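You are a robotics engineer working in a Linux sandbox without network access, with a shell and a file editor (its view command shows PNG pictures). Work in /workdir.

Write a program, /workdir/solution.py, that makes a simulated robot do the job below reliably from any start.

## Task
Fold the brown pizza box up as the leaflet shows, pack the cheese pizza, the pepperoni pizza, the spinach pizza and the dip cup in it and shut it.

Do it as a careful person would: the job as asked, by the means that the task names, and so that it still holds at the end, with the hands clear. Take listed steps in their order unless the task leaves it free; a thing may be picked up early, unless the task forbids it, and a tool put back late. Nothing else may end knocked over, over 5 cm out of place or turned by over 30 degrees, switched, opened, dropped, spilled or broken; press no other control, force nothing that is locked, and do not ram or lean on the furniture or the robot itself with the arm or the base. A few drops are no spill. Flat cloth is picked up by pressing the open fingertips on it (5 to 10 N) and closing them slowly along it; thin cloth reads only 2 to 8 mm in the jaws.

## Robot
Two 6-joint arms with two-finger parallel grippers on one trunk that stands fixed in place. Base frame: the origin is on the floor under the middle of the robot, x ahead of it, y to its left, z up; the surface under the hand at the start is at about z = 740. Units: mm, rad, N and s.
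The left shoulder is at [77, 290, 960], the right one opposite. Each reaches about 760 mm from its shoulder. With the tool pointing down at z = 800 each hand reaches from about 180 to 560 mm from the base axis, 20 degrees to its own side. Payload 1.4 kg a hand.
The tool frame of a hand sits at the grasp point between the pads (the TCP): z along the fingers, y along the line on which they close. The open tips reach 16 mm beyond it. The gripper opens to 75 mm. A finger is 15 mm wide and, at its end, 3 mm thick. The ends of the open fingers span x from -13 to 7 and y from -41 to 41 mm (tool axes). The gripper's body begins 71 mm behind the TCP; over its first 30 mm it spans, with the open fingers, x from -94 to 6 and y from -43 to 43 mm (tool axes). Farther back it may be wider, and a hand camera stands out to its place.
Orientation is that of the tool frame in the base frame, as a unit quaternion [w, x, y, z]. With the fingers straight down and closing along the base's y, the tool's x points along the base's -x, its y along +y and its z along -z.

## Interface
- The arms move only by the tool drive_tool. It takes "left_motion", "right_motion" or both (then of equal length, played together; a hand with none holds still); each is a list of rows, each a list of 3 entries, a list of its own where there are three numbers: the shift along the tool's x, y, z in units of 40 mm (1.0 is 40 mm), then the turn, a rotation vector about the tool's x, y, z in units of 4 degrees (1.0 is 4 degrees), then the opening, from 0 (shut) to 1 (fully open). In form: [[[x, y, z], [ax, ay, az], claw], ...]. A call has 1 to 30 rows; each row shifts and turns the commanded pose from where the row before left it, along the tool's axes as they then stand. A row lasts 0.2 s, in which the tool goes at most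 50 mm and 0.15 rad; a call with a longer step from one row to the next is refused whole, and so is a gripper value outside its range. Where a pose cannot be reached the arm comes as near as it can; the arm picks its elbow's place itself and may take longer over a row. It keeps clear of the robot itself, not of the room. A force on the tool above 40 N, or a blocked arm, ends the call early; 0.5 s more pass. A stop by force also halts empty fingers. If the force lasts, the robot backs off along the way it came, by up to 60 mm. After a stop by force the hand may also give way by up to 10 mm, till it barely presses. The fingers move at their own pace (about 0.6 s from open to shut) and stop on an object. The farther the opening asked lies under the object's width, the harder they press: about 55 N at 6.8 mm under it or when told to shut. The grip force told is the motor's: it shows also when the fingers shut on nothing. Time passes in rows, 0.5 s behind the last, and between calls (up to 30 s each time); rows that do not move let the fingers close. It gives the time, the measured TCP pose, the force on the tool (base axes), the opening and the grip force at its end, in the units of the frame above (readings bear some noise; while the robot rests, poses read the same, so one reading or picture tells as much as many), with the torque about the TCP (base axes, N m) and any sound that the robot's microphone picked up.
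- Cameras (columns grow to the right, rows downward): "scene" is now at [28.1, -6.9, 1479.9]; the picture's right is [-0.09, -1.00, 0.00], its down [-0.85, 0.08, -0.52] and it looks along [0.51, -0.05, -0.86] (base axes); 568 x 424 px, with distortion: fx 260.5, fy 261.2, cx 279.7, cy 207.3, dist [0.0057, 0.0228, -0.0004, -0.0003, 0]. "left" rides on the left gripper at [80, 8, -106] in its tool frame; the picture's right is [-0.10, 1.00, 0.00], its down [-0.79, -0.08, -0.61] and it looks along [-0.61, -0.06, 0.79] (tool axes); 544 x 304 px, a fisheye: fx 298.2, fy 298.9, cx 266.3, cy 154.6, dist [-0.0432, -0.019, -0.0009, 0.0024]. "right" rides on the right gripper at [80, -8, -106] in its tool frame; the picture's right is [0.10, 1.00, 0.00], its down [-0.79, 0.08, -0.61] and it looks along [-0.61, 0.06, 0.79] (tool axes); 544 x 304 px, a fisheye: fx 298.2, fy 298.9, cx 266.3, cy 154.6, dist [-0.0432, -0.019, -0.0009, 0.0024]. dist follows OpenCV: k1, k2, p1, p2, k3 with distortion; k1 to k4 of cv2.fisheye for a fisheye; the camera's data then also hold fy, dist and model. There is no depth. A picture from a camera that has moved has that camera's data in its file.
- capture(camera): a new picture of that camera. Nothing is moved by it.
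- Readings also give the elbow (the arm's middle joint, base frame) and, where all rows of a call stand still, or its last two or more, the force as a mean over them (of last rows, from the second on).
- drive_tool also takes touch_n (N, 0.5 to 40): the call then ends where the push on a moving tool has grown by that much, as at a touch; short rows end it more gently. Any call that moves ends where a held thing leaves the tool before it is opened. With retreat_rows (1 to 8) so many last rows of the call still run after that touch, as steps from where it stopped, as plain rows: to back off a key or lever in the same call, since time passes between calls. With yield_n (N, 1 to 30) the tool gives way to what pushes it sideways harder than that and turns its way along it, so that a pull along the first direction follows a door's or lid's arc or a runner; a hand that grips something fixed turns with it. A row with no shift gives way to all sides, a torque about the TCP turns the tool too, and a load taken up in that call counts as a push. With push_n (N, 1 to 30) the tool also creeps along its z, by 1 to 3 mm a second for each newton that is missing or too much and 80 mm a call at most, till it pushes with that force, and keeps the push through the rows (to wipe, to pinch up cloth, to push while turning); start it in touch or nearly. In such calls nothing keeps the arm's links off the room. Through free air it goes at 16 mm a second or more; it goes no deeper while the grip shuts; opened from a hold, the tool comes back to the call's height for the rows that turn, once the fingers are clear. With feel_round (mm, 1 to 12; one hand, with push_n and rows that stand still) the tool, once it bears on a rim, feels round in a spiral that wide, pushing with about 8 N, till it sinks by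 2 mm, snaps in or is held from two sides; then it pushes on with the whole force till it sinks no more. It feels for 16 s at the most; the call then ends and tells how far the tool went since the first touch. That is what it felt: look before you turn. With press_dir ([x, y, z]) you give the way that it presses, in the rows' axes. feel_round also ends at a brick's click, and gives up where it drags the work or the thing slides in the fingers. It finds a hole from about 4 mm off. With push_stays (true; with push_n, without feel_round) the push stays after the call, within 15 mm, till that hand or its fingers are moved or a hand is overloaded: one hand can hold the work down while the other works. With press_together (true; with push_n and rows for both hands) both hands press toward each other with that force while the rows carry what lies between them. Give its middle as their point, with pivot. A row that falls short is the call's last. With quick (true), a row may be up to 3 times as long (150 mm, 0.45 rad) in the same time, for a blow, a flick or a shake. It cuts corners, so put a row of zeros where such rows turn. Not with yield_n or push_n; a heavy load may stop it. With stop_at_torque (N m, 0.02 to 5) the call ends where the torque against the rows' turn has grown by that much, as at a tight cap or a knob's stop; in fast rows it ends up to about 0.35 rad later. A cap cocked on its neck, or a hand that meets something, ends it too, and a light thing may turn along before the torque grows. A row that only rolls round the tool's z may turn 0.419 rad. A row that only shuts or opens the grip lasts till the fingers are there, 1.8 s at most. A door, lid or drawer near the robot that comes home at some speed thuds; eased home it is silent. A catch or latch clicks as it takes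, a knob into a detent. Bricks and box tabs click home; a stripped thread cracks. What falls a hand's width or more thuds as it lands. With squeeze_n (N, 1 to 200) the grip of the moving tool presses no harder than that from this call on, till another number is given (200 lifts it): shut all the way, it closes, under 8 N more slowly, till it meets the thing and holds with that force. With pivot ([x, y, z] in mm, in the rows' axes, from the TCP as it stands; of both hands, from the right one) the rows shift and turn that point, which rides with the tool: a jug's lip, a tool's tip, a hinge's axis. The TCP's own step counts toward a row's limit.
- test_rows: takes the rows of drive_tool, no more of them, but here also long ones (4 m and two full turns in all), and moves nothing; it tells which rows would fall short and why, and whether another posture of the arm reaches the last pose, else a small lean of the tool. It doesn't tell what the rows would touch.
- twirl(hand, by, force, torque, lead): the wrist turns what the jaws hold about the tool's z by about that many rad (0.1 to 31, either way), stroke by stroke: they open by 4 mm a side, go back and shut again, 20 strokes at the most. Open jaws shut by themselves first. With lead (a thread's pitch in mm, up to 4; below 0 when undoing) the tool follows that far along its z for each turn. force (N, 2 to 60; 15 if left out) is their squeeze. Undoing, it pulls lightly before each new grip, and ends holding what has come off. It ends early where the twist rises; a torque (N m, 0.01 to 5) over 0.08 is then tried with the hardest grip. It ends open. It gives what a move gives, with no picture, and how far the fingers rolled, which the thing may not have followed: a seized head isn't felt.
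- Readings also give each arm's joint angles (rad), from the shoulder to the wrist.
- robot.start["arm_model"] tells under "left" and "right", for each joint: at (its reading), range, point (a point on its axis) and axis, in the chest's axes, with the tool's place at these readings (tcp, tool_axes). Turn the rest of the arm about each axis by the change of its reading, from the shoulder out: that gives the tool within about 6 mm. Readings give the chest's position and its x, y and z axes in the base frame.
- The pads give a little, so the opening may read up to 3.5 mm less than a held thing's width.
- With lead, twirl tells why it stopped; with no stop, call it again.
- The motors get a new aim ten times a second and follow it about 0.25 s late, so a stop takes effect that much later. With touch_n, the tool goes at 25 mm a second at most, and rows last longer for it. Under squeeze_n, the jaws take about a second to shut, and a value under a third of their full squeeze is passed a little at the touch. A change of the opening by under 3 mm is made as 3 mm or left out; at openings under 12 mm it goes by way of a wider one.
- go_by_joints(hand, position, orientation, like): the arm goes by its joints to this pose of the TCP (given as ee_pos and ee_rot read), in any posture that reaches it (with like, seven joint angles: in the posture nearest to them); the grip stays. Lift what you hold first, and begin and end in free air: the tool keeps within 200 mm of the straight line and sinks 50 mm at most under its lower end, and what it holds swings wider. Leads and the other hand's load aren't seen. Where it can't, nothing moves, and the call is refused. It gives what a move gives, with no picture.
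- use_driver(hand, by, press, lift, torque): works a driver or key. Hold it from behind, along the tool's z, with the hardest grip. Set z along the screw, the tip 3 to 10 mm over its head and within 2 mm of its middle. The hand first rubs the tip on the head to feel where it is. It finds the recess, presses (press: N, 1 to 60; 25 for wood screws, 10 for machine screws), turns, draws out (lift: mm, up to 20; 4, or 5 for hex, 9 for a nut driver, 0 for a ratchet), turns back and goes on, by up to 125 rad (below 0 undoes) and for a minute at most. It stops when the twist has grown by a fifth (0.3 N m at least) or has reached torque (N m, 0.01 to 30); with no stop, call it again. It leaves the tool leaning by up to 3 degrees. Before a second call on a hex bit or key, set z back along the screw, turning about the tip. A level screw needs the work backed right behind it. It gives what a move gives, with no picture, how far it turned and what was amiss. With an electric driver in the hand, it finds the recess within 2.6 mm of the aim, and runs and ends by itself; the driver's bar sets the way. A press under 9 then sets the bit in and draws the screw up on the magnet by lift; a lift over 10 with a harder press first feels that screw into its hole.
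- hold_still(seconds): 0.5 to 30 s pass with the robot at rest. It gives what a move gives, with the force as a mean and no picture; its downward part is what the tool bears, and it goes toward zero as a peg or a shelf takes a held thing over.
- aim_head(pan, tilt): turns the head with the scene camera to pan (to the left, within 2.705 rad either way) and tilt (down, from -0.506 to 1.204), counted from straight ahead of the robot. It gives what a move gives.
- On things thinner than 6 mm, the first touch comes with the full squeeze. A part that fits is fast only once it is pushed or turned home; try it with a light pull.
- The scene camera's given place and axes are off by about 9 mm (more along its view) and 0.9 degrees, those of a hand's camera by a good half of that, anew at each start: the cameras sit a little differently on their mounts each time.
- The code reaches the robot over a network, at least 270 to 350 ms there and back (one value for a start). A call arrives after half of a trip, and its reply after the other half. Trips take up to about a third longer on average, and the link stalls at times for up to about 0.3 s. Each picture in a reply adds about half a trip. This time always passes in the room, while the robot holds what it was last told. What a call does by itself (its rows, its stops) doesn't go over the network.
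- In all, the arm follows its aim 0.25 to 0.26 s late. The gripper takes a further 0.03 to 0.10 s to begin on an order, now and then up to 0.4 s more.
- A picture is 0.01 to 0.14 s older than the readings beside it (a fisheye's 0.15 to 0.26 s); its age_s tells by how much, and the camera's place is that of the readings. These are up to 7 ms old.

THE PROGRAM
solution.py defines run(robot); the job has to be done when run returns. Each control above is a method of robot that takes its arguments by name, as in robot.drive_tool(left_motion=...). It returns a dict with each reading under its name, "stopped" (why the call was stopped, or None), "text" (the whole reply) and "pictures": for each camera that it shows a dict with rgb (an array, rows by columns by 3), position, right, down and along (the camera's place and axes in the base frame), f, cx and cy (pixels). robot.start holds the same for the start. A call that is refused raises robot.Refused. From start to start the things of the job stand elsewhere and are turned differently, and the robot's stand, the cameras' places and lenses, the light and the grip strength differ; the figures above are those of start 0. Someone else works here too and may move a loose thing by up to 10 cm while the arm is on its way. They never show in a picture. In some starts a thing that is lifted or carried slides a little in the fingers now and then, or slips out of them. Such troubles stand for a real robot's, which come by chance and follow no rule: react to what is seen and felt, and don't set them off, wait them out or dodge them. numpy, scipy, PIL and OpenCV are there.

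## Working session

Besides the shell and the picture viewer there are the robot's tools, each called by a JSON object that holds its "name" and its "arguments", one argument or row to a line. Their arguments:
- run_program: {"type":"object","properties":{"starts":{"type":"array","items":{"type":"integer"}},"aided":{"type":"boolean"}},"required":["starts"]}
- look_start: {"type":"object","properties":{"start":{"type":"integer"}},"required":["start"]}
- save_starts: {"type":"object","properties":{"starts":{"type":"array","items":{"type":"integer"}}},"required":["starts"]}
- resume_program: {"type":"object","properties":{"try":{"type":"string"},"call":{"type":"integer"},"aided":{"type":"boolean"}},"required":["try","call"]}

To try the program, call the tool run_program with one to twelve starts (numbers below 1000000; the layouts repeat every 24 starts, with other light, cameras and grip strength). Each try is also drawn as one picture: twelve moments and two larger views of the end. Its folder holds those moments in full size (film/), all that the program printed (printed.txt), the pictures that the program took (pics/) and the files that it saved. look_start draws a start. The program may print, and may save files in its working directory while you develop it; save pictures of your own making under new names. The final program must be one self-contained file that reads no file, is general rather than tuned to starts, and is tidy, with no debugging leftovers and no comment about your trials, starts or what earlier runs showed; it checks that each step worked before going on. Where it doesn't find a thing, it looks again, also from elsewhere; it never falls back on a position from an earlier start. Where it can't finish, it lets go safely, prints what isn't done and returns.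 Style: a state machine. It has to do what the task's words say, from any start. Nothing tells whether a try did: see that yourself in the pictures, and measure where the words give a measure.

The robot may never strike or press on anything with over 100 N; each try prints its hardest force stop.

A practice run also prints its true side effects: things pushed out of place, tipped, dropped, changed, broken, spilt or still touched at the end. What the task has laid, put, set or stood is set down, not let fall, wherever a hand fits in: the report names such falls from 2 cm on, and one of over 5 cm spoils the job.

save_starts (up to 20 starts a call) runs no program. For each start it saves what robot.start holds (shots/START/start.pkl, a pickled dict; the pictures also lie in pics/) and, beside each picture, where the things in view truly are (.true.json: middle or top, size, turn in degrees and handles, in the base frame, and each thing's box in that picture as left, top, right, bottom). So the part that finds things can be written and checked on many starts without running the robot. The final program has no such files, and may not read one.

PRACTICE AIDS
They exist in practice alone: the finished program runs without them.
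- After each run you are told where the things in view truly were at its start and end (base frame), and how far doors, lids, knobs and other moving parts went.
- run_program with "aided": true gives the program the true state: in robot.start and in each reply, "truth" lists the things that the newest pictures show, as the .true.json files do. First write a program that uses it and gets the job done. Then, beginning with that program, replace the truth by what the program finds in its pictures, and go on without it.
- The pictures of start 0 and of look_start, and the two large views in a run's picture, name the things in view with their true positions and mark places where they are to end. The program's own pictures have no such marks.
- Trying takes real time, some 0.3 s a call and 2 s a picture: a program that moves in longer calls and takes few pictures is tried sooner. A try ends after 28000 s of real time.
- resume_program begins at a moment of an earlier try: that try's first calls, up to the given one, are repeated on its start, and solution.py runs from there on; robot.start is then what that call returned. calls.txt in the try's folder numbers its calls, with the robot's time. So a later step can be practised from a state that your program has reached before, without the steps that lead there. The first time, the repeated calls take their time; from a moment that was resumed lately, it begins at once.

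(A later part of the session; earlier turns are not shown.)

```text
truly, parts that move: brown pizza box left front ear turns from 90 (shut) to 0 (open) degrees: -0 at the start, -59.5 to 150.9 on the way, 89.6 at the end; brown pizza box left side turns from 90 (shut) to 0 (open) degrees: 0 at the start, 0 to 154.8 on the way, 89.6 at the end; brown pizza box left lid wing turns from 90 (shut) to 0 (open) degrees: 0 at the start, 0 to 159.9 on the way, 95.2 at the end; brown pizza box left back ear turns from 90 (shut) to 0 (open) degrees: 0 at the start, -59.5 to 148.4 on the way, 89.4 at the end; brown pizza box front wall turns from 90 (shut) to 0 (open) degrees: -0 at the start, -0.4 to 90.6 on the way, 89.5 at the end; brown pizza box wall top turns from 90 (shut) to 0 (open) degrees: -0 at the start, -0 to 98.3 on the way, 80.8 at the end; brown pizza box inner wall turns from 90 (shut) to 0 (open) degrees: 0 at the start, 0 to 110.8 on the way, 98.3 at the end; brown pizza box lid turns from 90 (shut) to 0 (open) degrees: 0 at the start, -1.2 to 93.1 on the way, 93.1 at the end
[6 calibrate] [47 shift] [68 side] make_fold: the finger has slipped off the card
got 6/5 0/0 0/0
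[103 side] got 93/94 -39/-38 -39/-38
[141 side] got 93/92 -34/-33 -32/-33
[174 ear] got 94/93 89/92
[203 ear] got 90/86 94/92
[233 front] got 51/52 56/47 9/15
[266 tuck] got 91/90 75/79 94/100
[296 seat] #302 heard: click, click
[307 ear] got 88/86
[333 ear] got 90/89
[362 flap] got 30/29
[395 lid] got 29/35 8/-1
[430 lid_back] got 0/0 0/0
[454 wing] got 89/88
[493 wing] got 97/96
[526 flap] got 59/57
[552 shift] [572 pack] [594 pack] [615 pack] [637 pack] [657 lid] got 35/37 2/0
[691 shut] got 87/87 93/93 56/87
[722 press_lid] got 87/87 94/93 56/87
[736 finish] The box is folded, packed and shut.
[736 None]

start 2406: the program ran to its end; ended at 2402 s after 757 calls; force stops 0; side effects: none; picture: runs/097_start2406/film.png
truly, at the start (base frame, mm): brown pizza box middle [503.0, -32.0, 741.0], turned -16.0 degrees; cheese pizza middle [511.0, 449.0, 760.0], turned 54.0 degrees; brown pizza box inside top [503.0, -30.0, 743.0], turned -16.0 degrees; pepperoni pizza middle [588.0, -313.0, 760.0], turned 142.0 degrees; spinach pizza middle [430.0, 508.0, 760.0], turned 134.0 degrees; dip cup middle [490.0, -334.0, 762.0], turned 102.0 degrees; brown pizza box left front ear middle [358.0, -118.0, 741.0], turned to -0.0 degrees (shut 90.0, open 0.0); brown pizza box left side middle [392.0, 0.0, 741.0], turned to 0.0 degrees (shut 90.0, open 0.0); brown pizza box front wall middle [470.0, -148.0, 741.0], turned to -0.0 degrees (shut 90.0, open 0.0); brown pizza box wall top middle [462.0, -174.0, 741.0], turned to -0.0 degrees (shut 90.0, open 0.0); brown pizza box inner wall middle [455.0, -200.0, 741.0], turned to 0.0 degrees (shut 90.0, open 0.0); serving board middle [471.0, 478.0, 746.0], turned 54.0 degrees; brown pizza box left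 back ear middle [425.0, 115.0, 741.0], turned to 0.0 degrees (shut 90.0, open 0.0); brown pizza box right front ear middle [580.0, -181.0, 741.0], turned to -0.0 degrees (shut 90.0, open 0.0); brown pizza box back wall middle [536.0, 84.0, 741.0], turned to -0.0 degrees (shut 90.0, open 0.0); brown pizza box right side middle [614.0, -64.0, 741.0], turned to 0.0 degrees (shut 90.0, open 0.0)
truly, at the end (base frame, mm): brown pizza box middle [438.0, -93.0, 741.0], turned -2.0 degrees; cheese pizza middle [395.0, -49.0, 751.0], turned 3.0 degrees; pepperoni pizza middle [395.0, -129.0, 751.0], turned -82.0 degrees; spinach pizza middle [476.0, -51.0, 751.0], turned 124.0 degrees; serving board middle [471.0, 478.0, 746.0], turned 54.0 degrees; serving board middle [539.0, -324.0, 746.0], turned 102.0 degrees; brown pizza box left front ear middle [373.0, -184.0, 766.0], turned to 89.6 degrees (shut 90.0, open 0.0); brown pizza box wall top middle [435.0, -186.0, 790.0], turned to 86.8 degrees (shut 90.0, open 0.0); brown pizza box front wall middle [435.0, -190.0, 766.0], turned to 89.4 degrees (shut 90.0, open 0.0); brown pizza box inner wall middle [436.0, -182.0, 766.0], turned to 92.3 degrees (shut 90.0, open 0.0); brown pizza box lid flap middle [436.0, -178.0, 771.0], turned to 87.3 degrees (shut 90.0, open 0.0)
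truly, parts that move: brown pizza box left front ear turns from 90 (shut) to 0 (open) degrees: -0 at the start, -45 to 149.1 on the way, 89.6 at the end; brown pizza box left side turns from 90 (shut) to 0 (open) degrees: 0 at the start, -1.3 to 150.7 on the way, 89.2 at the end; brown pizza box front wall turns from 90 (shut) to 0 (open) degrees: -0 at the start, -0 to 90.6 on the way, 89.4 at the end; brown pizza box wall top turns from 90 (shut) to 0 (open) degrees: -0 at the start, -0 to 98.7 on the way, 86.8 at the end; brown pizza box inner wall turns from 90 (shut) to 0 (open) degrees: 0 at the start, 0 to 110.4 on the way, 92.3 at the end; brown pizza box left back ear turns from 90 (shut) to 0 (open) degrees: 0 at the start, -45 to 148.8 on the way, 89.4 at the end; brown pizza box right front ear turns from 90 (shut) to 0 (open) degrees: -0 at the start, -63.5 to 149.7 on the way, 89.6 at the end; brown pizza box back wall turns from 90 (shut) to 0 (open) degrees: -0 at the start, -1.4 to 90.5 on the way, 87.4 at the end
[6 calibrate] [47 shift] [68 side] got 93/93 -34/-34 -34/-34
[110 side] got 91/90 -23/-24 -25/-24
[142 ear] got 89/88 92/92
[170 ear] got 88/86 91/90
[197 front] got 51/52 57/58 6/2
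[231 tuck] #245 heard: click, click
got 90/89 83/87 85/92
[261 seat] [272 ear] got 88/86
[299 ear] got 91/89
[326 flap] got 20/21
[358 lid] got 34/39 7/0
[393 lid_back] got 0/0 1/0
[416 wing] got 92/90
[453 wing] got 80/94
[485 wing] got 106/104
[515 flap] make_fold: the finger has slipped off the card
got 36/34
[543 flap] got 73/72
[571 shift] [591 pack] [613 pack] [635 pack] [657 pack] [678 lid] got 38/40 2/0
[712 shut] got 89/87 89/92 51/88
[743 press_lid] got 85/87 95/92 53/87
[757 finish] The box is folded, packed and shut.
[757 None]

start 2408: the program ran to its end; ended at 3228 s after 1036 calls; force stops 1, the hardest at 45 N; side effects: none; picture: runs/097_start2408/film.png
truly, at the start (base frame, mm): brown pizza box middle [393.0, -63.0, 741.0], turned -3.0 degrees; cheese pizza middle [529.0, 551.0, 760.0], turned 112.0 degrees; brown pizza box inside top [393.0, -61.0, 743.0], turned -3.0 degrees; pepperoni pizza middle [603.0, -350.0, 760.0], turned 156.0 degrees; spinach pizza middle [436.0, 514.0, 760.0], turned -168.0 degrees; dip cup middle [513.0, -394.0, 762.0], turned 116.0 degrees; brown pizza box front wall middle [386.0, -183.0, 741.0], turned to -0.0 degrees (shut 90.0, open 0.0); brown pizza box wall top middle [384.0, -210.0, 741.0], turned to -0.0 degrees (shut 90.0, open 0.0); brown pizza box inner wall middle [383.0, -237.0, 741.0], turned to 0.0 degrees (shut 90.0, open 0.0); brown pizza box left front ear middle [271.0, -178.0, 741.0], turned to -0.0 degrees (shut 90.0, open 0.0); brown pizza box left side middle [278.0, -56.0, 741.0], turned to 0.0 degrees (shut 90.0, open 0.0); brown pizza box right front ear middle [501.0, -192.0, 741.0], turned to -0.0 degrees (shut 90.0, open 0.0); serving board middle [482.0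, 532.0, 746.0], turned 112.0 degrees; brown pizza box right side middle [509.0, -69.0, 741.0], turned to 0.0 degrees (shut 90.0, open 0.0); brown pizza box back wall middle [400.0, 58.0, 741.0], turned to -0.0 degrees (shut 90.0, open 0.0); brown pizza box left back ear middle [285.0, 64.0, 741.0], turned to 0.0 degrees (shut 90.0, open 0.0)
truly, at the end (base frame, mm): brown pizza box middle [391.0, -86.0, 741.0], turned 0.0 degrees; cheese pizza middle [429.0, -41.0, 751.0], turned 116.0 degrees; brown pizza box inside top [391.0, -85.0, 743.0], turned 0.0 degrees; pepperoni pizza middle [430.0, -124.0, 751.0], turned 129.0 degrees; spinach pizza middle [346.0, -44.0, 751.0], turned 127.0 degrees; dip cup middle [346.0, -123.0, 753.0], turned 173.0 degrees; serving board middle [482.0, 533.0, 746.0], turned 112.0 degrees; serving board middle [558.0, -372.0, 746.0], turned 116.0 degrees; brown pizza box wall top middle [391.0, -180.0, 790.0], turned to 88.8 degrees (shut 90.0, open 0.0); brown pizza box left front ear middle [328.0, -180.0, 766.0], turned to 89.6 degrees (shut 90.0, open 0.0); brown pizza box front wall middle [391.0, -183.0, 766.0], turned to 89.4 degrees (shut 90.0, open 0.0); brown pizza box inner wall middle [391.0, -176.0, 766.0], turned to 90.3 degrees (shut 90.0, open 0.0); brown pizza box lid flap middle [391.0, -172.0, 768.0], turned to 86.6 degrees (shut 90.0, open 0.0)
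truly, parts that move: brown pizza box front wall turns from 90 (shut) to 0 (open) degrees: -0 at the start, -0 to 90.6 on the way, 89.4 at the end; brown pizza box wall top turns from 90 (shut) to 0 (open) degrees: -0 at the start, -0 to 98.4 on the way, 88.8 at the end; brown pizza box inner wall turns from 90 (shut) to 0 (open) degrees: 0 at the start, 0 to 110.7 on the way, 90.3 at the end; brown pizza box left front ear turns from 90 (shut) to 0 (open) degrees: -0 at the start, -43.2 to 149.6 on the way, 89.6 at the end; brown pizza box left side turns from 90 (shut) to 0 (open) degrees: 0 at the start, 0 to 150.2 on the way, 89.3 at the end; brown pizza box right front ear turns from 90 (shut) to 0 (open) degrees: -0 at the start, -69.9 to 145 on the way, 89.6 at the end; brown pizza box right side turns from 90 (shut) to 0 (open) degrees: 0 at the start, 0 to 158.1 on the way, 89.3 at the end; brown pizza box back wall turns from 90 (shut) to 0 (open) degrees: -0 at the start, -0.9 to 90.6 on the way, 87.4 at the end
[5 calibrate] calibrate: the right camera does not find the blank
[49 survey] [53 calibrate] calibrate: the right camera does not find the blank
[97 survey] [101 calibrate] calibrate: the right camera does not find the blank
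[145 survey] [149 calibrate] [191 shift] [212 side] got 95/94 -41/-39 -39/-39
[252 side] got 90/90 -24/-22 -23/-22
[287 ear] got 87/86 93/92
[318 ear] got 90/88 90/90
[347 front] got 51/52 61/57 1/2
[383 tuck] #396 heard: click, click
got 90/89 87/89 60/90
[412 seat] [423 ear] got 79/79
[449 ear] got 92/90
[475 ear] got 89/88
[503 flap] got 26/25
[536 lid] got 37/37 0/-1
[571 lid_back] got 0/0 1/0
[595 wing] got 92/90
[635 shift] [654 wing] got 96/94
[686 flap] got 61/61
[712 pack] [734 pack] [755 pack] [777 pack] [797 lid] got 27/28 1/-1
[831 lid] got 27/28 0/-1
[859 lid] got 30/30 0/0
[886 lid] got 29/30 1/0
[913 lid] got 29/30 1/0
[940 lid] make_fold: a move ended early: stopped in row 12 (left hand): the force on the tool passed its limit at 45 N (the readings are from after the stop); the commanded pose is now the measured one
got 29/30 1/-1
[963 lid] got 38/40 2/0
[991 shut] got 95/-99 87/93 56/87
[1022 press_lid] got 91/87 89/93 54/87
[1036 finish] The box is folded, packed and shut.
[1036 None]

start 2409: the program ran to its end; ended at 2299 s after 736 calls; force stops 0; side effects: none; picture: runs/097_start2409/film.png
truly, at the start (base frame, mm): brown pizza box middle [472.0, 31.0, 741.0], turned 20.0 degrees; cheese pizza middle [572.0, 441.0, 760.0], turned 1.0 degrees; brown pizza box inside top [472.0, 33.0, 743.0], turned 20.0 degrees; pepperoni pizza middle [467.0, -396.0, 760.0], turned -89.0 degrees; spinach pizza middle [569.0, 541.0, 760.0], turned 81.0 degrees; dip cup middle [545.0, -459.0, 762.0], turned -129.0 degrees; brown pizza box left lid wing middle [292.0, 221.0, 741.0], turned to 0.0 degrees (shut 90.0, open 0.0); brown pizza box lid middle [393.0, 254.0, 741.0], turned to -0.0 degrees (shut 90.0, open 0.0); brown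 pizza box left back ear middle [323.0, 106.0, 741.0], turned to 0.0 degrees (shut 90.0, open 0.0); brown pizza box back wall middle [432.0, 145.0, 741.0], turned to -0.0 degrees (shut 90.0, open 0.0); brown pizza box left front ear middle [405.0, -123.0, 741.0], turned to -0.0 degrees (shut 90.0, open 0.0); brown pizza box left side middle [363.0, -8.0, 741.0], turned to 0.0 degrees (shut 90.0, open 0.0); brown pizza box lid flap middle [355.0, 358.0, 741.0], turned to 0.0 degrees (shut 90.0, open 0.0); brown pizza box right lid wing middle [491.0, 292.0, 741.0], turned to 0.0 degrees (shut 90.0, open 0.0); brown pizza box right back ear middle [541.0, 183.0, 741.0], turned to 0.0 degrees (shut 90.0, open 0.0); brown pizza box front wall middle [513.0, -83.0, 741.0], turned to -0.0 degrees (shut 90.0, open 0.0)
truly, at the end (base frame, mm): brown pizza box middle [441.0, -86.0, 741.0], turned 0.0 degrees; serving board middle [506.0, -428.0, 746.0], turned -129.0 degrees; serving board middle [571.0, 491.0, 746.0], turned 1.0 degrees; brown pizza box wall top middle [441.0, -179.0, 790.0], turned to 88.7 degrees (shut 90.0, open 0.0); brown pizza box front wall middle [441.0, -183.0, 766.0], turned to 89.4 degrees (shut 90.0, open 0.0); brown pizza box inner wall middle [441.0, -175.0, 766.0], turned to 90.5 degrees (shut 90.0, open 0.0); brown pizza box lid flap middle [441.0, -171.0, 769.0], turned to 86.8 degrees (shut 90.0, open 0.0)
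truly, parts that move: brown pizza box left lid wing turns from 90 (shut) to 0 (open) degrees: 0 at the start, 0 to 155.6 on the way, 92.5 at the end; brown pizza box lid turns from 90 (shut) to 0 (open) degrees: -0 at the start, -1.5 to 92.9 on the way, 92.9 at the end; brown pizza box left back ear turns from 90 (shut) to 0 (open) degrees: 0 at the start, -57.3 to 147.6 on the way, 89.4 at the end; brown pizza box back wall turns from 90 (shut) to 0 (open) degrees: -0 at the start, -1.2 to 90.5 on the way, 87.4 at the end; brown pizza box left front ear turns from 90 (shut) to 0 (open) degrees: -0 at the start, -57.3 to 145.7 on the way, 89.6 at the end; brown pizza box left side turns from 90 (shut) to 0 (open) degrees: 0 at the start, 0 to 154.2 on the way, 89.2 at the end; brown pizza box lid flap turns from 90 (shut) to 0 (open) degrees: 0 at the start, 0 to 110 on the way, 86.8 at the end; brown pizza box right lid wing turns from 90 (shut) to 0 (open) degrees: 0 at the start, 0 to 150.6 on the way, 89.6 at the end
[6 calibrate] [47 shift] [69 side] got 91/92 -32/-31 -30/-31
[106 side] got 92/92 -32/-31 -30/-31
[139 ear] got 88/87 91/92
[170 ear] got 85/84 92/92
[198 front] got 54/52 52/55 4/2
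[232 tuck] #246 heard: click, click
got 91/89 82/89 93/90
[262 seat] [273 ear] got 85/84
[301 ear] got 91/89
[328 ear] got 89/88
[356 flap] got 21/23
[389 lid] got 34/35 0/-1
[424 lid_back] got 0/1 1/-1
[449 wing] got 91/90
[488 wing] got 95/93
[520 flap] got 61/64
[548 shift] [568 pack] [590 pack] [611 pack] [633 pack] [653 lid] got 33/36 2/0
[688 shut] got 88/87 90/90 53/89
[722 press_lid] got 88/87 92/93 116/87
[736 finish] The box is folded, packed and shut.
[736 None]

start 2411: the program ran to its end; ended at 2895 s after 1047 calls; force stops 0; side effects: none; picture: runs/097_start2411/film.png
truly, at the start (base frame, mm): brown pizza box middle [413.0, -70.0, 741.0], turned 4.0 degrees; cheese pizza middle [599.0, 459.0, 760.0], turned 46.0 degrees; brown pizza box inside top [413.0, -68.0, 743.0], turned 4.0 degrees; pepperoni pizza middle [579.0, -386.0, 760.0], turned 114.0 degrees; spinach pizza middle [527.0, 529.0, 760.0], turned 126.0 degrees; dip cup middle [483.0, -358.0, 762.0], turned 74.0 degrees; brown pizza box left front ear middle [306.0, -200.0, 741.0], turned to -0.0 degrees (shut 90.0, open 0.0); brown pizza box front wall middle [421.0, -191.0, 741.0], turned to -0.0 degrees (shut 90.0, open 0.0); brown pizza box wall top middle [423.0, -218.0, 741.0], turned to -0.0 degrees (shut 90.0, open 0.0); brown pizza box inner wall middle [425.0, -245.0, 741.0], turned to 0.0 degrees (shut 90.0, open 0.0); brown pizza box left side middle [298.0, -77.0, 741.0], turned to 0.0 degrees (shut 90.0, open 0.0); brown pizza box right front ear middle [537.0, -185.0, 741.0], turned to -0.0 degrees (shut 90.0, open 0.0); brown pizza box right side middle [529.0, -63.0, 741.0], turned to 0.0 degrees (shut 90.0, open 0.0); brown pizza box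 left back ear middle [290.0, 42.0, 741.0], turned to 0.0 degrees (shut 90.0, open 0.0); brown pizza box back wall middle [406.0, 50.0, 741.0], turned to -0.0 degrees (shut 90.0, open 0.0); serving board middle [563.0, 494.0, 746.0], turned 46.0 degrees
truly, at the end (base frame, mm): brown pizza box middle [415.0, -71.0, 741.0], turned 3.0 degrees; cheese pizza middle [453.0, -25.0, 751.0], turned 34.0 degrees; pepperoni pizza middle [375.0, -106.0, 751.0], turned 81.0 degrees; spinach pizza middle [372.0, -32.0, 751.0], turned 68.0 degrees; dip cup middle [458.0, -102.0, 753.0], turned -147.0 degrees; serving board middle [563.0, 494.0, 746.0], turned 46.0 degrees; serving board middle [531.0, -372.0, 746.0], turned 74.0 degrees; brown pizza box wall top middle [421.0, -165.0, 790.0], turned to 79.8 degrees (shut 90.0, open 0.0); brown pizza box front wall middle [421.0, -168.0, 766.0], turned to 89.5 degrees (shut 90.0, open 0.0); brown pizza box inner wall middle [421.0, -161.0, 767.0], turned to 99.2 degrees (shut 90.0, open 0.0); brown pizza box lid flap middle [420.0, -157.0, 769.0], turned to 86.9 degrees (shut 90.0, open 0.0)
truly, parts that move: brown pizza box left front ear turns from 90 (shut) to 0 (open) degrees: -0 at the start, -52.8 to 148.7 on the way, 89.6 at the end; brown pizza box front wall turns from 90 (shut) to 0 (open) degrees: -0 at the start, -0 to 90.6 on the way, 89.5 at the end; brown pizza box wall top turns from 90 (shut) to 0 (open) degrees: -0 at the start, -0 to 98.1 on the way, 79.8 at the end; brown pizza box inner wall turns from 90 (shut) to 0 (open) degrees: 0 at the start, 0 to 110.7 on the way, 99.2 at the end; brown pizza box left side turns from 90 (shut) to 0 (open) degrees: 0 at the start, 0 to 152.9 on the way, 89.2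 at the end; brown pizza box right front ear turns from 90 (shut) to 0 (open) degrees: -0 at the start, -38.2 to 149.3 on the way, 89.9 at the end; brown pizza box right side turns from 90 (shut) to 0 (open) degrees: 0 at the start, 0 to 149.1 on the way, 89.2 at the end; brown pizza box left back ear turns from 90 (shut) to 0 (open) degrees: 0 at the start, -52.7 to 146.9 on the way, 89.5 at the end
[6 calibrate] calibrate: the right camera does not find the blank
[50 survey] [54 calibrate] calibrate: the right camera does not find the blank
[98 survey] [102 calibrate] calibrate: the right camera does not find the blank
[146 survey] [150 calibrate] calibrate: the right camera does not find the blank
[194 survey] [198 calibrate] calibrate: the right camera does not find the blank
[242 survey] [246 calibrate] calibrate: the right camera does not find the blank
[290 survey] [294 calibrate] calibrate: the right camera does not find the blank
[338 survey] [342 calibrate] [383 shift] [404 side] got 88/89 -19/-18 -17/-18
[443 side] got 91/91 -28/-28 -28/-28
[474 ear] got 89/88 88/89
[501 ear] got 89/86 92/92
[528 front] got 51/52 58/56 2/2
[563 tuck] #577 heard: click, click
got 89/90 82/80 94/99
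[592 seat] [603 ear] got 86/87
[631 ear] got 91/88
[659 flap] got 29/26
[692 lid] got 37/38 0/0
[729 lid_back] got 1/0 0/0
[754 wing] got 90/90
[793 wing] got 97/96
[831 flap] got 57/57
[858 pack] [880 pack] [904 pack] pack: a move ended early: stopped in row 5 (left hand): the held thing left the tool; the commanded pose is now the measured one
[924 pack] [947 pack] [968 lid] got 36/39 4/0
[1002 shut] got 95/87 82/90 61/89
[1033 press_lid] got 95/87 83/93 61/87
[1047 finish] The box is folded, packed and shut.
[1047 None]

start 2412: the program ran to its end; ended at 2294 s after 736 calls; force stops 0; side effects: none; picture: runs/097_start2412/film.png
truly, at the start (base frame, mm): brown pizza box middle [496.0, 67.0, 741.0], turned 29.0 degrees; cheese pizza middle [571.0, 489.0, 760.0], turned 71.0 degrees; brown pizza box inside top [496.0, 69.0, 743.0], turned 29.0 degrees; pepperoni pizza middle [508.0, -423.0, 760.0], turned 3.0 degrees; spinach pizza middle [476.0, 521.0, 760.0], turned 151.0 degrees; dip cup middle [569.0, -343.0, 762.0], turned -37.0 degrees; serving board middle [539.0, -383.0, 746.0], turned -37.0 degrees; brown pizza box lid flap middle [330.0, 372.0, 741.0], turned to 0.0 degrees (shut 90.0, open 0.0); brown pizza box lid middle [383.0, 275.0, 741.0], turned to 0.0 degrees (shut 90.0, open 0.0); brown pizza box left lid wing middle [289.0, 227.0, 741.0], turned to 0.0 degrees (shut 90.0, open 0.0); serving board middle [523.0, 505.0, 746.0], turned 71.0 degrees; brown pizza box right lid wing middle [475.0, 328.0, 741.0], turned to 0.0 degrees (shut 90.0, open 0.0)
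truly, at the end (base frame, mm): brown pizza box middle [393.0, -96.0, 741.0], turned -1.0 degrees; serving board middle [523.0, 505.0, 746.0], turned 71.0 degrees; serving board middle [539.0, -383.0, 746.0], turned -37.0 degrees; brown pizza box wall top middle [392.0, -189.0, 790.0], turned to 79.5 degrees (shut 90.0, open 0.0); brown pizza box front wall middle [392.0, -192.0, 766.0], turned to 89.5 degrees (shut 90.0, open 0.0); brown pizza box inner wall middle [392.0, -185.0, 767.0], turned to 99.5 degrees (shut 90.0, open 0.0)
truly, parts that move: brown pizza box lid flap turns from 90 (shut) to 0 (open) degrees: 0 at the start, 0 to 101 on the way, 87.6 at the end; brown pizza box lid turns from 90 (shut) to 0 (open) degrees: 0 at the start, -1.2 to 92.5 on the way, 92.5 at the end; brown pizza box left lid wing turns from 90 (shut) to 0 (open) degrees: 0 at the start, 0 to 156.4 on the way, 93.4 at the end; brown pizza box right lid wing turns from 90 (shut) to 0 (open) degrees: 0 at the start, 0 to 168.4 on the way, 101.3 at the end; brown pizza box right back ear turns from 90 (shut) to 0 (open) degrees: 0 at the start, -64.8 to 146 on the way, 89.5 at the end; brown pizza box back wall turns from 90 (shut) to 0 (open) degrees: -0 at the start, -0.8 to 90.6 on the way, 89 at the end; brown pizza box right side turns from 90 (shut) to 0 (open) degrees: 0 at the start, 0 to 156.6 on the way, 89.4 at the end; brown pizza box left back ear turns from 90 (shut) to 0 (open) degrees: 0 at the start, -52.7 to 149.2 on the way, 89.5 at the end
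[6 calibrate] [47 shift] [67 shift] [87 side] got 93/93 -34/-35 -35/-35
[128 side] got 92/91 -28/-28 -28/-28
[159 ear] got 93/87 92/92
[188 ear] got 91/87 93/92
[216 front] got 51/52 60/56 1/2
[251 tuck] #267 heard: click, click
got 90/90 81/79 88/100
[281 seat] [292 ear] got 88/87
[321 ear] got 89/89
[349 flap] got 23/22
[378 lid] got 36/36 0/-1
[412 lid_back] got 0/0 1/0
[436 wing] got 74/74
[471 shift] [488 wing] got 102/102
[517 wing] got 96/94
[547 flap] got 59/59
[574 pack] [596 pack] [617 pack] [639 pack] [659 lid] got 34/38 4/0
[693 shut] got 95/89 83/92 59/88
[722 press_lid] got 95/89 83/92 59/88
[736 finish] The box is folded, packed and shut.
[736 None]

start 2414: the program ran to its end; ended at 2345 s after 736 calls; force stops 0; side effects: none; picture: runs/097_start2414/film.png
truly, at the start (base frame, mm): brown pizza box middle [489.0, 6.0, 741.0], turned 20.0 degrees; cheese pizza middle [615.0, 368.0, 760.0], turned -171.0 degrees; brown pizza box inside top [488.0, 7.0, 743.0], turned 20.0 degrees; pepperoni pizza middle [544.0, -515.0, 760.0], turned 111.0 degrees; spinach pizza middle [631.0, 269.0, 760.0], turned -91.0 degrees; dip cup middle [449.0, -483.0, 762.0], turned 71.0 degrees; brown pizza box lid flap middle [370.0, 332.0, 741.0], turned to 0.0 degrees (shut 90.0, open 0.0); serving board middle [496.0, -499.0, 746.0], turned 71.0 degrees; brown pizza box lid middle [408.0, 228.0, 741.0], turned to 0.0 degrees (shut 90.0, open 0.0); brown pizza box right lid wing middle [506.0, 267.0, 741.0], turned to 0.0 degrees (shut 90.0, open 0.0); brown pizza box left lid wing middle [307.0, 194.0, 741.0], turned to 0.0 degrees (shut 90.0, open 0.0); serving board middle [623.0, 318.0, 746.0], turned -171.0 degrees; brown pizza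 box back wall middle [447.0, 119.0, 741.0], turned to -0.0 degrees (shut 90.0, open 0.0); brown pizza box right back ear middle [556.0, 158.0, 741.0], turned to 0.0 degrees (shut 90.0, open 0.0)
truly, at the end (base frame, mm): brown pizza box middle [391.0, -95.0, 741.0], turned -3.0 degrees; serving board middle [496.0, -499.0, 746.0], turned 71.0 degrees; brown pizza box wall top middle [386.0, -189.0, 790.0], turned to 80.5 degrees (shut 90.0, open 0.0); brown pizza box front wall middle [385.0, -192.0, 766.0], turned to 89.5 degrees (shut 90.0, open 0.0); brown pizza box inner wall middle [386.0, -185.0, 767.0], turned to 98.6 degrees (shut 90.0, open 0.0); brown pizza box lid flap middle [386.0, -180.0, 774.0], turned to 87.9 degrees (shut 90.0, open 0.0); serving board middle [623.0, 318.0, 746.0], turned -171.0 degrees
truly, parts that move: brown pizza box lid flap turns from 90 (shut) to 0 (open) degrees: 0 at the start, 0 to 106.3 on the way, 87.9 at the end; brown pizza box lid turns from 90 (shut) to 0 (open) degrees: 0 at the start, -1.4 to 91.5 on the way, 91.5 at the end; brown pizza box right lid wing turns from 90 (shut) to 0 (open) degrees: 0 at the start, 0 to 149.3 on the way, 89.2 at the end; brown pizza box left lid wing turns from 90 (shut) to 0 (open) degrees: 0 at the start, 0 to 161.1 on the way, 95.9 at the end; brown pizza box back wall turns from 90 (shut) to 0 (open) degrees: -0 at the start, -0.5 to 90.5 on the way, 87.3 at the end; brown pizza box right back ear turns from 90 (shut) to 0 (open) degrees: 0 at the start, -46.1 to 150.6 on the way, 89.4 at the end; brown pizza box right side turns from 90 (shut) to 0 (open) degrees: 0 at the start, 0 to 151.2 on the way, 89.1 at the end; brown pizza box left back ear turns from 90 (shut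) to 0 (open) degrees: 0 at the start, -45.3 to 148.2 on the way, 89.4 at the end
[5 calibrate] [46 shift] [65 shift] [86 side] got 89/90 -22/-23 -22/-23
[126 side] got 91/90 -25/-24 -24/-24
[159 ear] got 88/87 90/90
[189 ear] got 87/86 91/90
[216 front] got 51/52 59/55 2/2
[252 tuck] #265 heard: click, click
got 88/90 83/80 95/99
[281 seat] [293 ear] got 85/84
[324 ear] got 91/90
[350 ear] got 91/89
[377 flap] got 24/23
[408 lid] got 39/39 0/0
[444 lid_back] got 0/0 1/0
[470 wing] got 90/89
[505 wing] got 97/96
[536 flap] got 61/61
[564 pack] [586 pack] [611 pack] [633 pack] [654 lid] got 30/34 5/0
[690 shut] got 87/87 93/91 58/88
[722 press_lid] got 85/87 95/92 115/88
[736 finish] The box is folded, packed and shut.
[736 None]

start 2420: the program ran to its end; ended at 2441 s after 784 calls; force stops 0; side effects: none; picture: runs/097_start2420/film.png
truly, at the start (base frame, mm): brown pizza box middle [391.0, 47.0, 741.0], turned -150.0 degrees; cheese pizza middle [578.0, 297.0, 760.0], turned -74.0 degrees; brown pizza box inside top [392.0, 46.0, 743.0], turned -150.0 degrees; pepperoni pizza middle [604.0, -421.0, 760.0], turned 154.0 degrees; spinach pizza middle [674.0, 325.0, 760.0], turned 6.0 degrees; dip cup middle [513.0, -462.0, 762.0], turned 114.0 degrees; serving board middle [558.0, -442.0, 746.0], turned 114.0 degrees; brown pizza box inner wall middle [305.0, 200.0, 741.0], turned to 0.0 degrees (shut 90.0, open 0.0); brown pizza box wall top middle [318.0, 176.0, 741.0], turned to -0.0 degrees (shut 90.0, open 0.0); brown pizza box left front ear middle [431.0, 211.0, 741.0], turned to -0.0 degrees (shut 90.0, open 0.0); brown pizza box front wall middle [332.0, 152.0, 741.0], turned to -0.0 degrees (shut 90.0, open 0.0);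 brown pizza box right lid wing middle [418.0, -213.0, 741.0], turned to 0.0 degrees (shut 90.0, open 0.0); brown pizza box right front ear middle [231.0, 97.0, 741.0], turned to -0.0 degrees (shut 90.0, open 0.0); brown pizza box lid flap middle [563.0, -255.0, 741.0], turned to 0.0 degrees (shut 90.0, open 0.0); serving board middle [626.0, 311.0, 746.0], turned -74.0 degrees
truly, at the end (base frame, mm): brown pizza box middle [389.0, 104.0, 741.0], turned -177.0 degrees; serving board middle [558.0, -441.0, 746.0], turned 114.0 degrees; brown pizza box wall top middle [384.0, 197.0, 790.0], turned to 87.8 degrees (shut 90.0, open 0.0); brown pizza box front wall middle [384.0, 201.0, 766.0], turned to 89.4 degrees (shut 90.0, open 0.0); brown pizza box inner wall middle [384.0, 194.0, 766.0], turned to 91.3 degrees (shut 90.0, open 0.0); brown pizza box lid flap middle [385.0, 189.0, 774.0], turned to 88.0 degrees (shut 90.0, open 0.0); brown pizza box left front ear middle [447.0, 200.0, 766.0], turned to 89.6 degrees (shut 90.0, open 0.0); serving board middle [626.0, 311.0, 746.0], turned -74.0 degrees
truly, parts that move: brown pizza box inner wall turns from 90 (shut) to 0 (open) degrees: 0 at the start, 0 to 111.2 on the way, 91.3 at the end; brown pizza box wall top turns from 90 (shut) to 0 (open) degrees: -0 at the start, -0 to 98.3 on the way, 87.8 at the end; brown pizza box left front ear turns from 90 (shut) to 0 (open) degrees: -0 at the start, -67.4 to 147.3 on the way, 89.6 at the end; brown pizza box front wall turns from 90 (shut) to 0 (open) degrees: -0 at the start, -0 to 90.6 on the way, 89.4 at the end; brown pizza box right lid wing turns from 90 (shut) to 0 (open) degrees: 0 at the start, 0 to 172 on the way, 102.8 at the end; brown pizza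 box right front ear turns from 90 (shut) to 0 (open) degrees: -0 at the start, -36.7 to 147.5 on the way, 89.6 at the end; brown pizza box lid flap turns from 90 (shut) to 0 (open) degrees: 0 at the start, 0 to 106.8 on the way, 88 at the end; brown pizza box left side turns from 90 (shut) to 0 (open) degrees: 0 at the start, 0 to 157.3 on the way, 89.1 at the end
[5 calibrate] [46 shift] [67 shift] [87 side] got 94/94 -37/-37 -38/-37
[129 side] got 90/89 -20/-19 -19/-19
[166 ear] got 88/88 92/92
[195 ear] got 88/87 89/89
[225 front] got 51/52 60/46 4/15
[262 tuck] #277 heard: click, click
got 89/89 94/88 95/91
[293 seat] [307 ear] got 88/85
[334 ear] got 91/89
[362 shift] [383 flap] got 28/28
[414 lid] got 37/37 0/-1
[451 lid_back] got 0/0 0/0
[478 wing] got 93/96
[516 wing] got 84/101
[555 wing] got 106/104
[587 flap] got 64/62
[614 pack] [635 pack] [657 pack] [679 pack] [700 lid] got 34/38 5/0
[737 shut] got 90/87 85/89 66/90
[770 press_lid] got 95/87 86/91 66/88
[784 finish] The box is folded, packed and shut.
[784 None]

start 2422: the program ran to its end; ended at 2981 s after 935 calls; force stops 0; side effects: none; picture: runs/097_start2422/film.png
truly, at the start (base frame, mm): brown pizza box middle [389.0, -41.0, 741.0], turned -6.0 degrees; cheese pizza middle [390.0, 484.0, 760.0], turned -13.0 degrees; brown pizza box inside top [390.0, -39.0, 743.0], turned -6.0 degrees; pepperoni pizza middle [436.0, -376.0, 760.0], turned -164.0 degrees; spinach pizza middle [413.0, 581.0, 760.0], turned 67.0 degrees; dip cup middle [396.0, -468.0, 762.0], turned 156.0 degrees; brown pizza box left lid wing middle [308.0, 208.0, 741.0], turned to 0.0 degrees (shut 90.0, open 0.0); brown pizza box left back ear middle [286.0, 90.0, 741.0], turned to 0.0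 degrees (shut 90.0, open 0.0); brown pizza box left front ear middle [262.0, -152.0, 741.0], turned to -0.0 degrees (shut 90.0, open 0.0); brown pizza box front wall middle [377.0, -161.0, 741.0], turned to -0.0 degrees (shut 90.0, open 0.0); brown pizza box left side middle [274.0, -30.0, 741.0], turned to 0.0 degrees (shut 90.0, open 0.0); brown pizza box wall top middle [375.0, -189.0, 741.0], turned to -0.0 degrees (shut 90.0, open 0.0); brown pizza box inner wall middle [372.0, -215.0, 741.0], turned to 0.0 degrees (shut 90.0, open 0.0); brown pizza box lid middle [413.0, 194.0, 741.0], turned to 0.0 degrees (shut 90.0, open 0.0); brown pizza box back wall middle [401.0, 79.0, 741.0], turned to -0.0 degrees (shut 90.0, open 0.0); brown pizza box right front ear middle [492.0, -174.0, 741.0], turned to -0.0 degrees (shut 90.0, open 0.0)
truly, at the end (base frame, mm): brown pizza box middle [391.0, -91.0, 741.0], turned -1.0 degrees; cheese pizza middle [347.0, -44.0, 751.0], turned -70.0 degrees; pepperoni pizza middle [352.0, -126.0, 751.0], turned -102.0 degrees; spinach pizza middle [432.0, -47.0, 751.0], turned -103.0 degrees; serving board middle [402.0, 532.0, 746.0], turned -13.0 degrees; serving board middle [416.0, -422.0, 746.0], turned 156.0 degrees; brown pizza box wall top middle [390.0, -185.0, 790.0], turned to 86.5 degrees (shut 90.0, open 0.0); brown pizza box front wall middle [390.0, -188.0, 766.0], turned to 89.4 degrees (shut 90.0, open 0.0); brown pizza box inner wall middle [390.0, -181.0, 766.0], turned to 92.7 degrees (shut 90.0, open 0.0); brown pizza box lid flap middle [390.0, -177.0, 769.0], turned to 86.8 degrees (shut 90.0, open 0.0)
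truly, parts that move: brown pizza box left lid wing turns from 90 (shut) to 0 (open) degrees: 0 at the start, 0 to 157 on the way, 93.4 at the end; brown pizza box left back ear turns from 90 (shut) to 0 (open) degrees: 0 at the start, -55.3 to 150.1 on the way, 89.4 at the end; brown pizza box left front ear turns from 90 (shut) to 0 (open) degrees: -0 at the start, -55.3 to 148.8 on the way, 89.6 at the end; brown pizza box front wall turns from 90 (shut) to 0 (open) degrees: -0 at the start, -1.7 to 90.6 on the way, 89.4 at the end; brown pizza box left side turns from 90 (shut) to 0 (open) degrees: 0 at the start, 0 to 153.6 on the way, 89.2 at the end; brown pizza box wall top turns from 90 (shut) to 0 (open) degrees: -0 at the start, -0 to 98.5 on the way, 86.5 at the end; brown pizza box inner wall turns from 90 (shut) to 0 (open) degrees: 0 at the start, 0 to 111.3 on the way, 92.7 at the end; brown pizza box lid turns from 90 (shut) to 0 (open) degrees: 0 at the start, -1.4 to 92.8 on the way, 92.8 at the end
[6 calibrate] [47 shift] [66 side] got 94/94 -37/-40 -41/-40
[104 side] make_fold: the finger has slipped off the card
got 0/0 1/0 2/0
[136 side] [136 make_room] [136 shift] [157 side] got 91/92 -29/-30 -29/-30
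[193 shift] [213 ear] got 94/93 92/92
[243 ear] got 87/86 92/92
[272 front] got 51/52 59/56 1/2
[308 tuck] #324 heard: click, click
got 91/90 80/80 89/99
[338 seat] [349 ear] got 79/79
[377 ear] got 92/90
[405 shift] [425 ear] got 89/89
[454 flap] got 28/28
[486 lid] got 37/38 1/-1
[520 lid_back] got 1/0 0/0
[544 wing] make_fold: the finger has slipped off the card
got 0/0
[580 wing] got 95/93
[619 wing] make_fold: the finger has slipped off the card
got 2/0
[648 wing] make_fold: the finger has slipped off the card
got 8/8
[681 shift] [701 wing] got 95/94
[739 flap] got 64/61
[767 pack] [789 pack] [810 pack] [832 pack] [853 lid] got 35/35 1/0
[889 shut] got 93/87 90/93 46/87
[921 press_lid] got 95/87 88/93 62/87
[935 finish] The box is folded, packed and shut.
[935 None]

start 2423: the program ran to its end; ended at 2505 s after 790 calls; force stops 0; side effects: none; picture: runs/097_start2423/film.png
truly, at the start (base frame, mm): brown pizza box middle [483.0, -64.0, 741.0], turned 13.0 degrees; cheese pizza middle [473.0, 388.0, 760.0], turned -70.0 degrees; brown pizza box inside top [483.0, -63.0, 743.0], turned 13.0 degrees; pepperoni pizza middle [441.0, -492.0, 760.0], turned -79.0 degrees; spinach pizza middle [567.0, 423.0, 760.0], turned 10.0 degrees; dip cup middle [528.0, -541.0, 762.0], turned -119.0 degrees; serving board middle [485.0, -516.0, 746.0], turned -119.0 degrees; brown pizza box lid flap middle [405.0, 274.0, 741.0], turned to 0.0 degrees (shut 90.0, open 0.0); serving board middle [520.0, 405.0, 746.0], turned -70.0 degrees; brown pizza box left lid wing middle [326.0, 145.0, 741.0], turned to 0.0 degrees (shut 90.0, open 0.0); brown pizza box lid middle [430.0, 166.0, 741.0], turned to 0.0 degrees (shut 90.0, open 0.0); brown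 pizza box left front ear middle [398.0, -210.0, 741.0], turned to -0.0 degrees (shut 90.0, open 0.0); brown pizza box right lid wing middle [532.0, 193.0, 741.0], turned to 0.0 degrees (shut 90.0, open 0.0); brown pizza box inner wall middle [522.0, -235.0, 741.0], turned to 0.0 degrees (shut 90.0, open 0.0)
truly, at the end (base frame, mm): brown pizza box middle [402.0, -93.0, 741.0], turned 1.0 degrees; cheese pizza middle [360.0, -51.0, 750.0], turned -121.0 degrees; pepperoni pizza middle [360.0, -131.0, 751.0], turned -11.0 degrees; spinach pizza middle [442.0, -48.0, 751.0], turned -31.0 degrees; serving board middle [485.0, -516.0, 746.0], turned -119.0 degrees; serving board middle [519.0, 406.0, 746.0], turned -70.0 degrees; brown pizza box wall top middle [403.0, -186.0, 790.0], turned to 90.2 degrees (shut 90.0, open 0.0); brown pizza box front wall middle [403.0, -189.0, 766.0], turned to 89.4 degrees (shut 90.0, open 0.0); brown pizza box inner wall middle [403.0, -182.0, 766.0], turned to 89.0 degrees (shut 90.0, open 0.0); brown pizza box lid flap middle [403.0, -178.0, 771.0], turned to 87.2 degrees (shut 90.0, open 0.0)
truly, parts that move: brown pizza box lid flap turns from 90 (shut) to 0 (open) degrees: 0 at the start, 0 to 107.3 on the way, 87.2 at the end; brown pizza box left lid wing turns from 90 (shut) to 0 (open) degrees: 0 at the start, 0 to 155.6 on the way, 92.6 at the end; brown pizza box lid turns from 90 (shut) to 0 (open) degrees: 0 at the start, -1.2 to 92.3 on the way, 92.3 at the end; brown pizza box left front ear turns from 90 (shut) to 0 (open) degrees: -0 at the start, -68.9 to 150.1 on the way, 89.6 at the end; brown pizza box right lid wing turns from 90 (shut) to 0 (open) degrees: 0 at the start, 0 to 160 on the way, 94.7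 at the end; brown pizza box inner wall turns from 90 (shut) to 0 (open) degrees: 0 at the start, 0 to 110.7 on the way, 89 at the end; brown pizza box right back ear turns from 90 (shut) to 0 (open) degrees: 0 at the start, -39.3 to 149.6 on the way, 89.4 at the end; brown pizza box back wall turns from 90 (shut) to 0 (open) degrees: -0 at the start, -1.2 to 90.6 on the way, 87.4 at the end
[5 calibrate] [46 shift] [68 shift] [89 side] got 88/89 -21/-19 -19/-19
[129 side] got 95/94 -41/-38 -37/-38
[162 ear] got 88/86 89/89
[191 ear] got 90/87 94/92
[222 front] got 52/52 55/54 2/2
[260 tuck] #274 heard: click, click
got 90/89 95/90 94/89
[290 seat] [300 ear] got 85/83
[326 ear] got 91/89
[352 ear] got 92/89
[379 flap] got 29/26
[409 lid] got 37/37 0/-1
[444 lid_back] got 0/0 0/0
[468 wing] got 76/76
[504 wing] make_fold: the finger has slipped off the card
got 96/95
[535 wing] got 93/93
[568 flap] got 59/56
[594 pack] pack: a move ended early: stopped in row 5 (left hand): the held thing left the tool; the commanded pose is now the measured one
[619 pack] [642 pack] [664 pack] [686 pack] [707 lid] got 34/38 5/0
[742 shut] got 95/87 83/91 67/88
[776 press_lid] got 95/87 81/92 66/87
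[790 finish] The box is folded, packed and shut.
[790 None]
```

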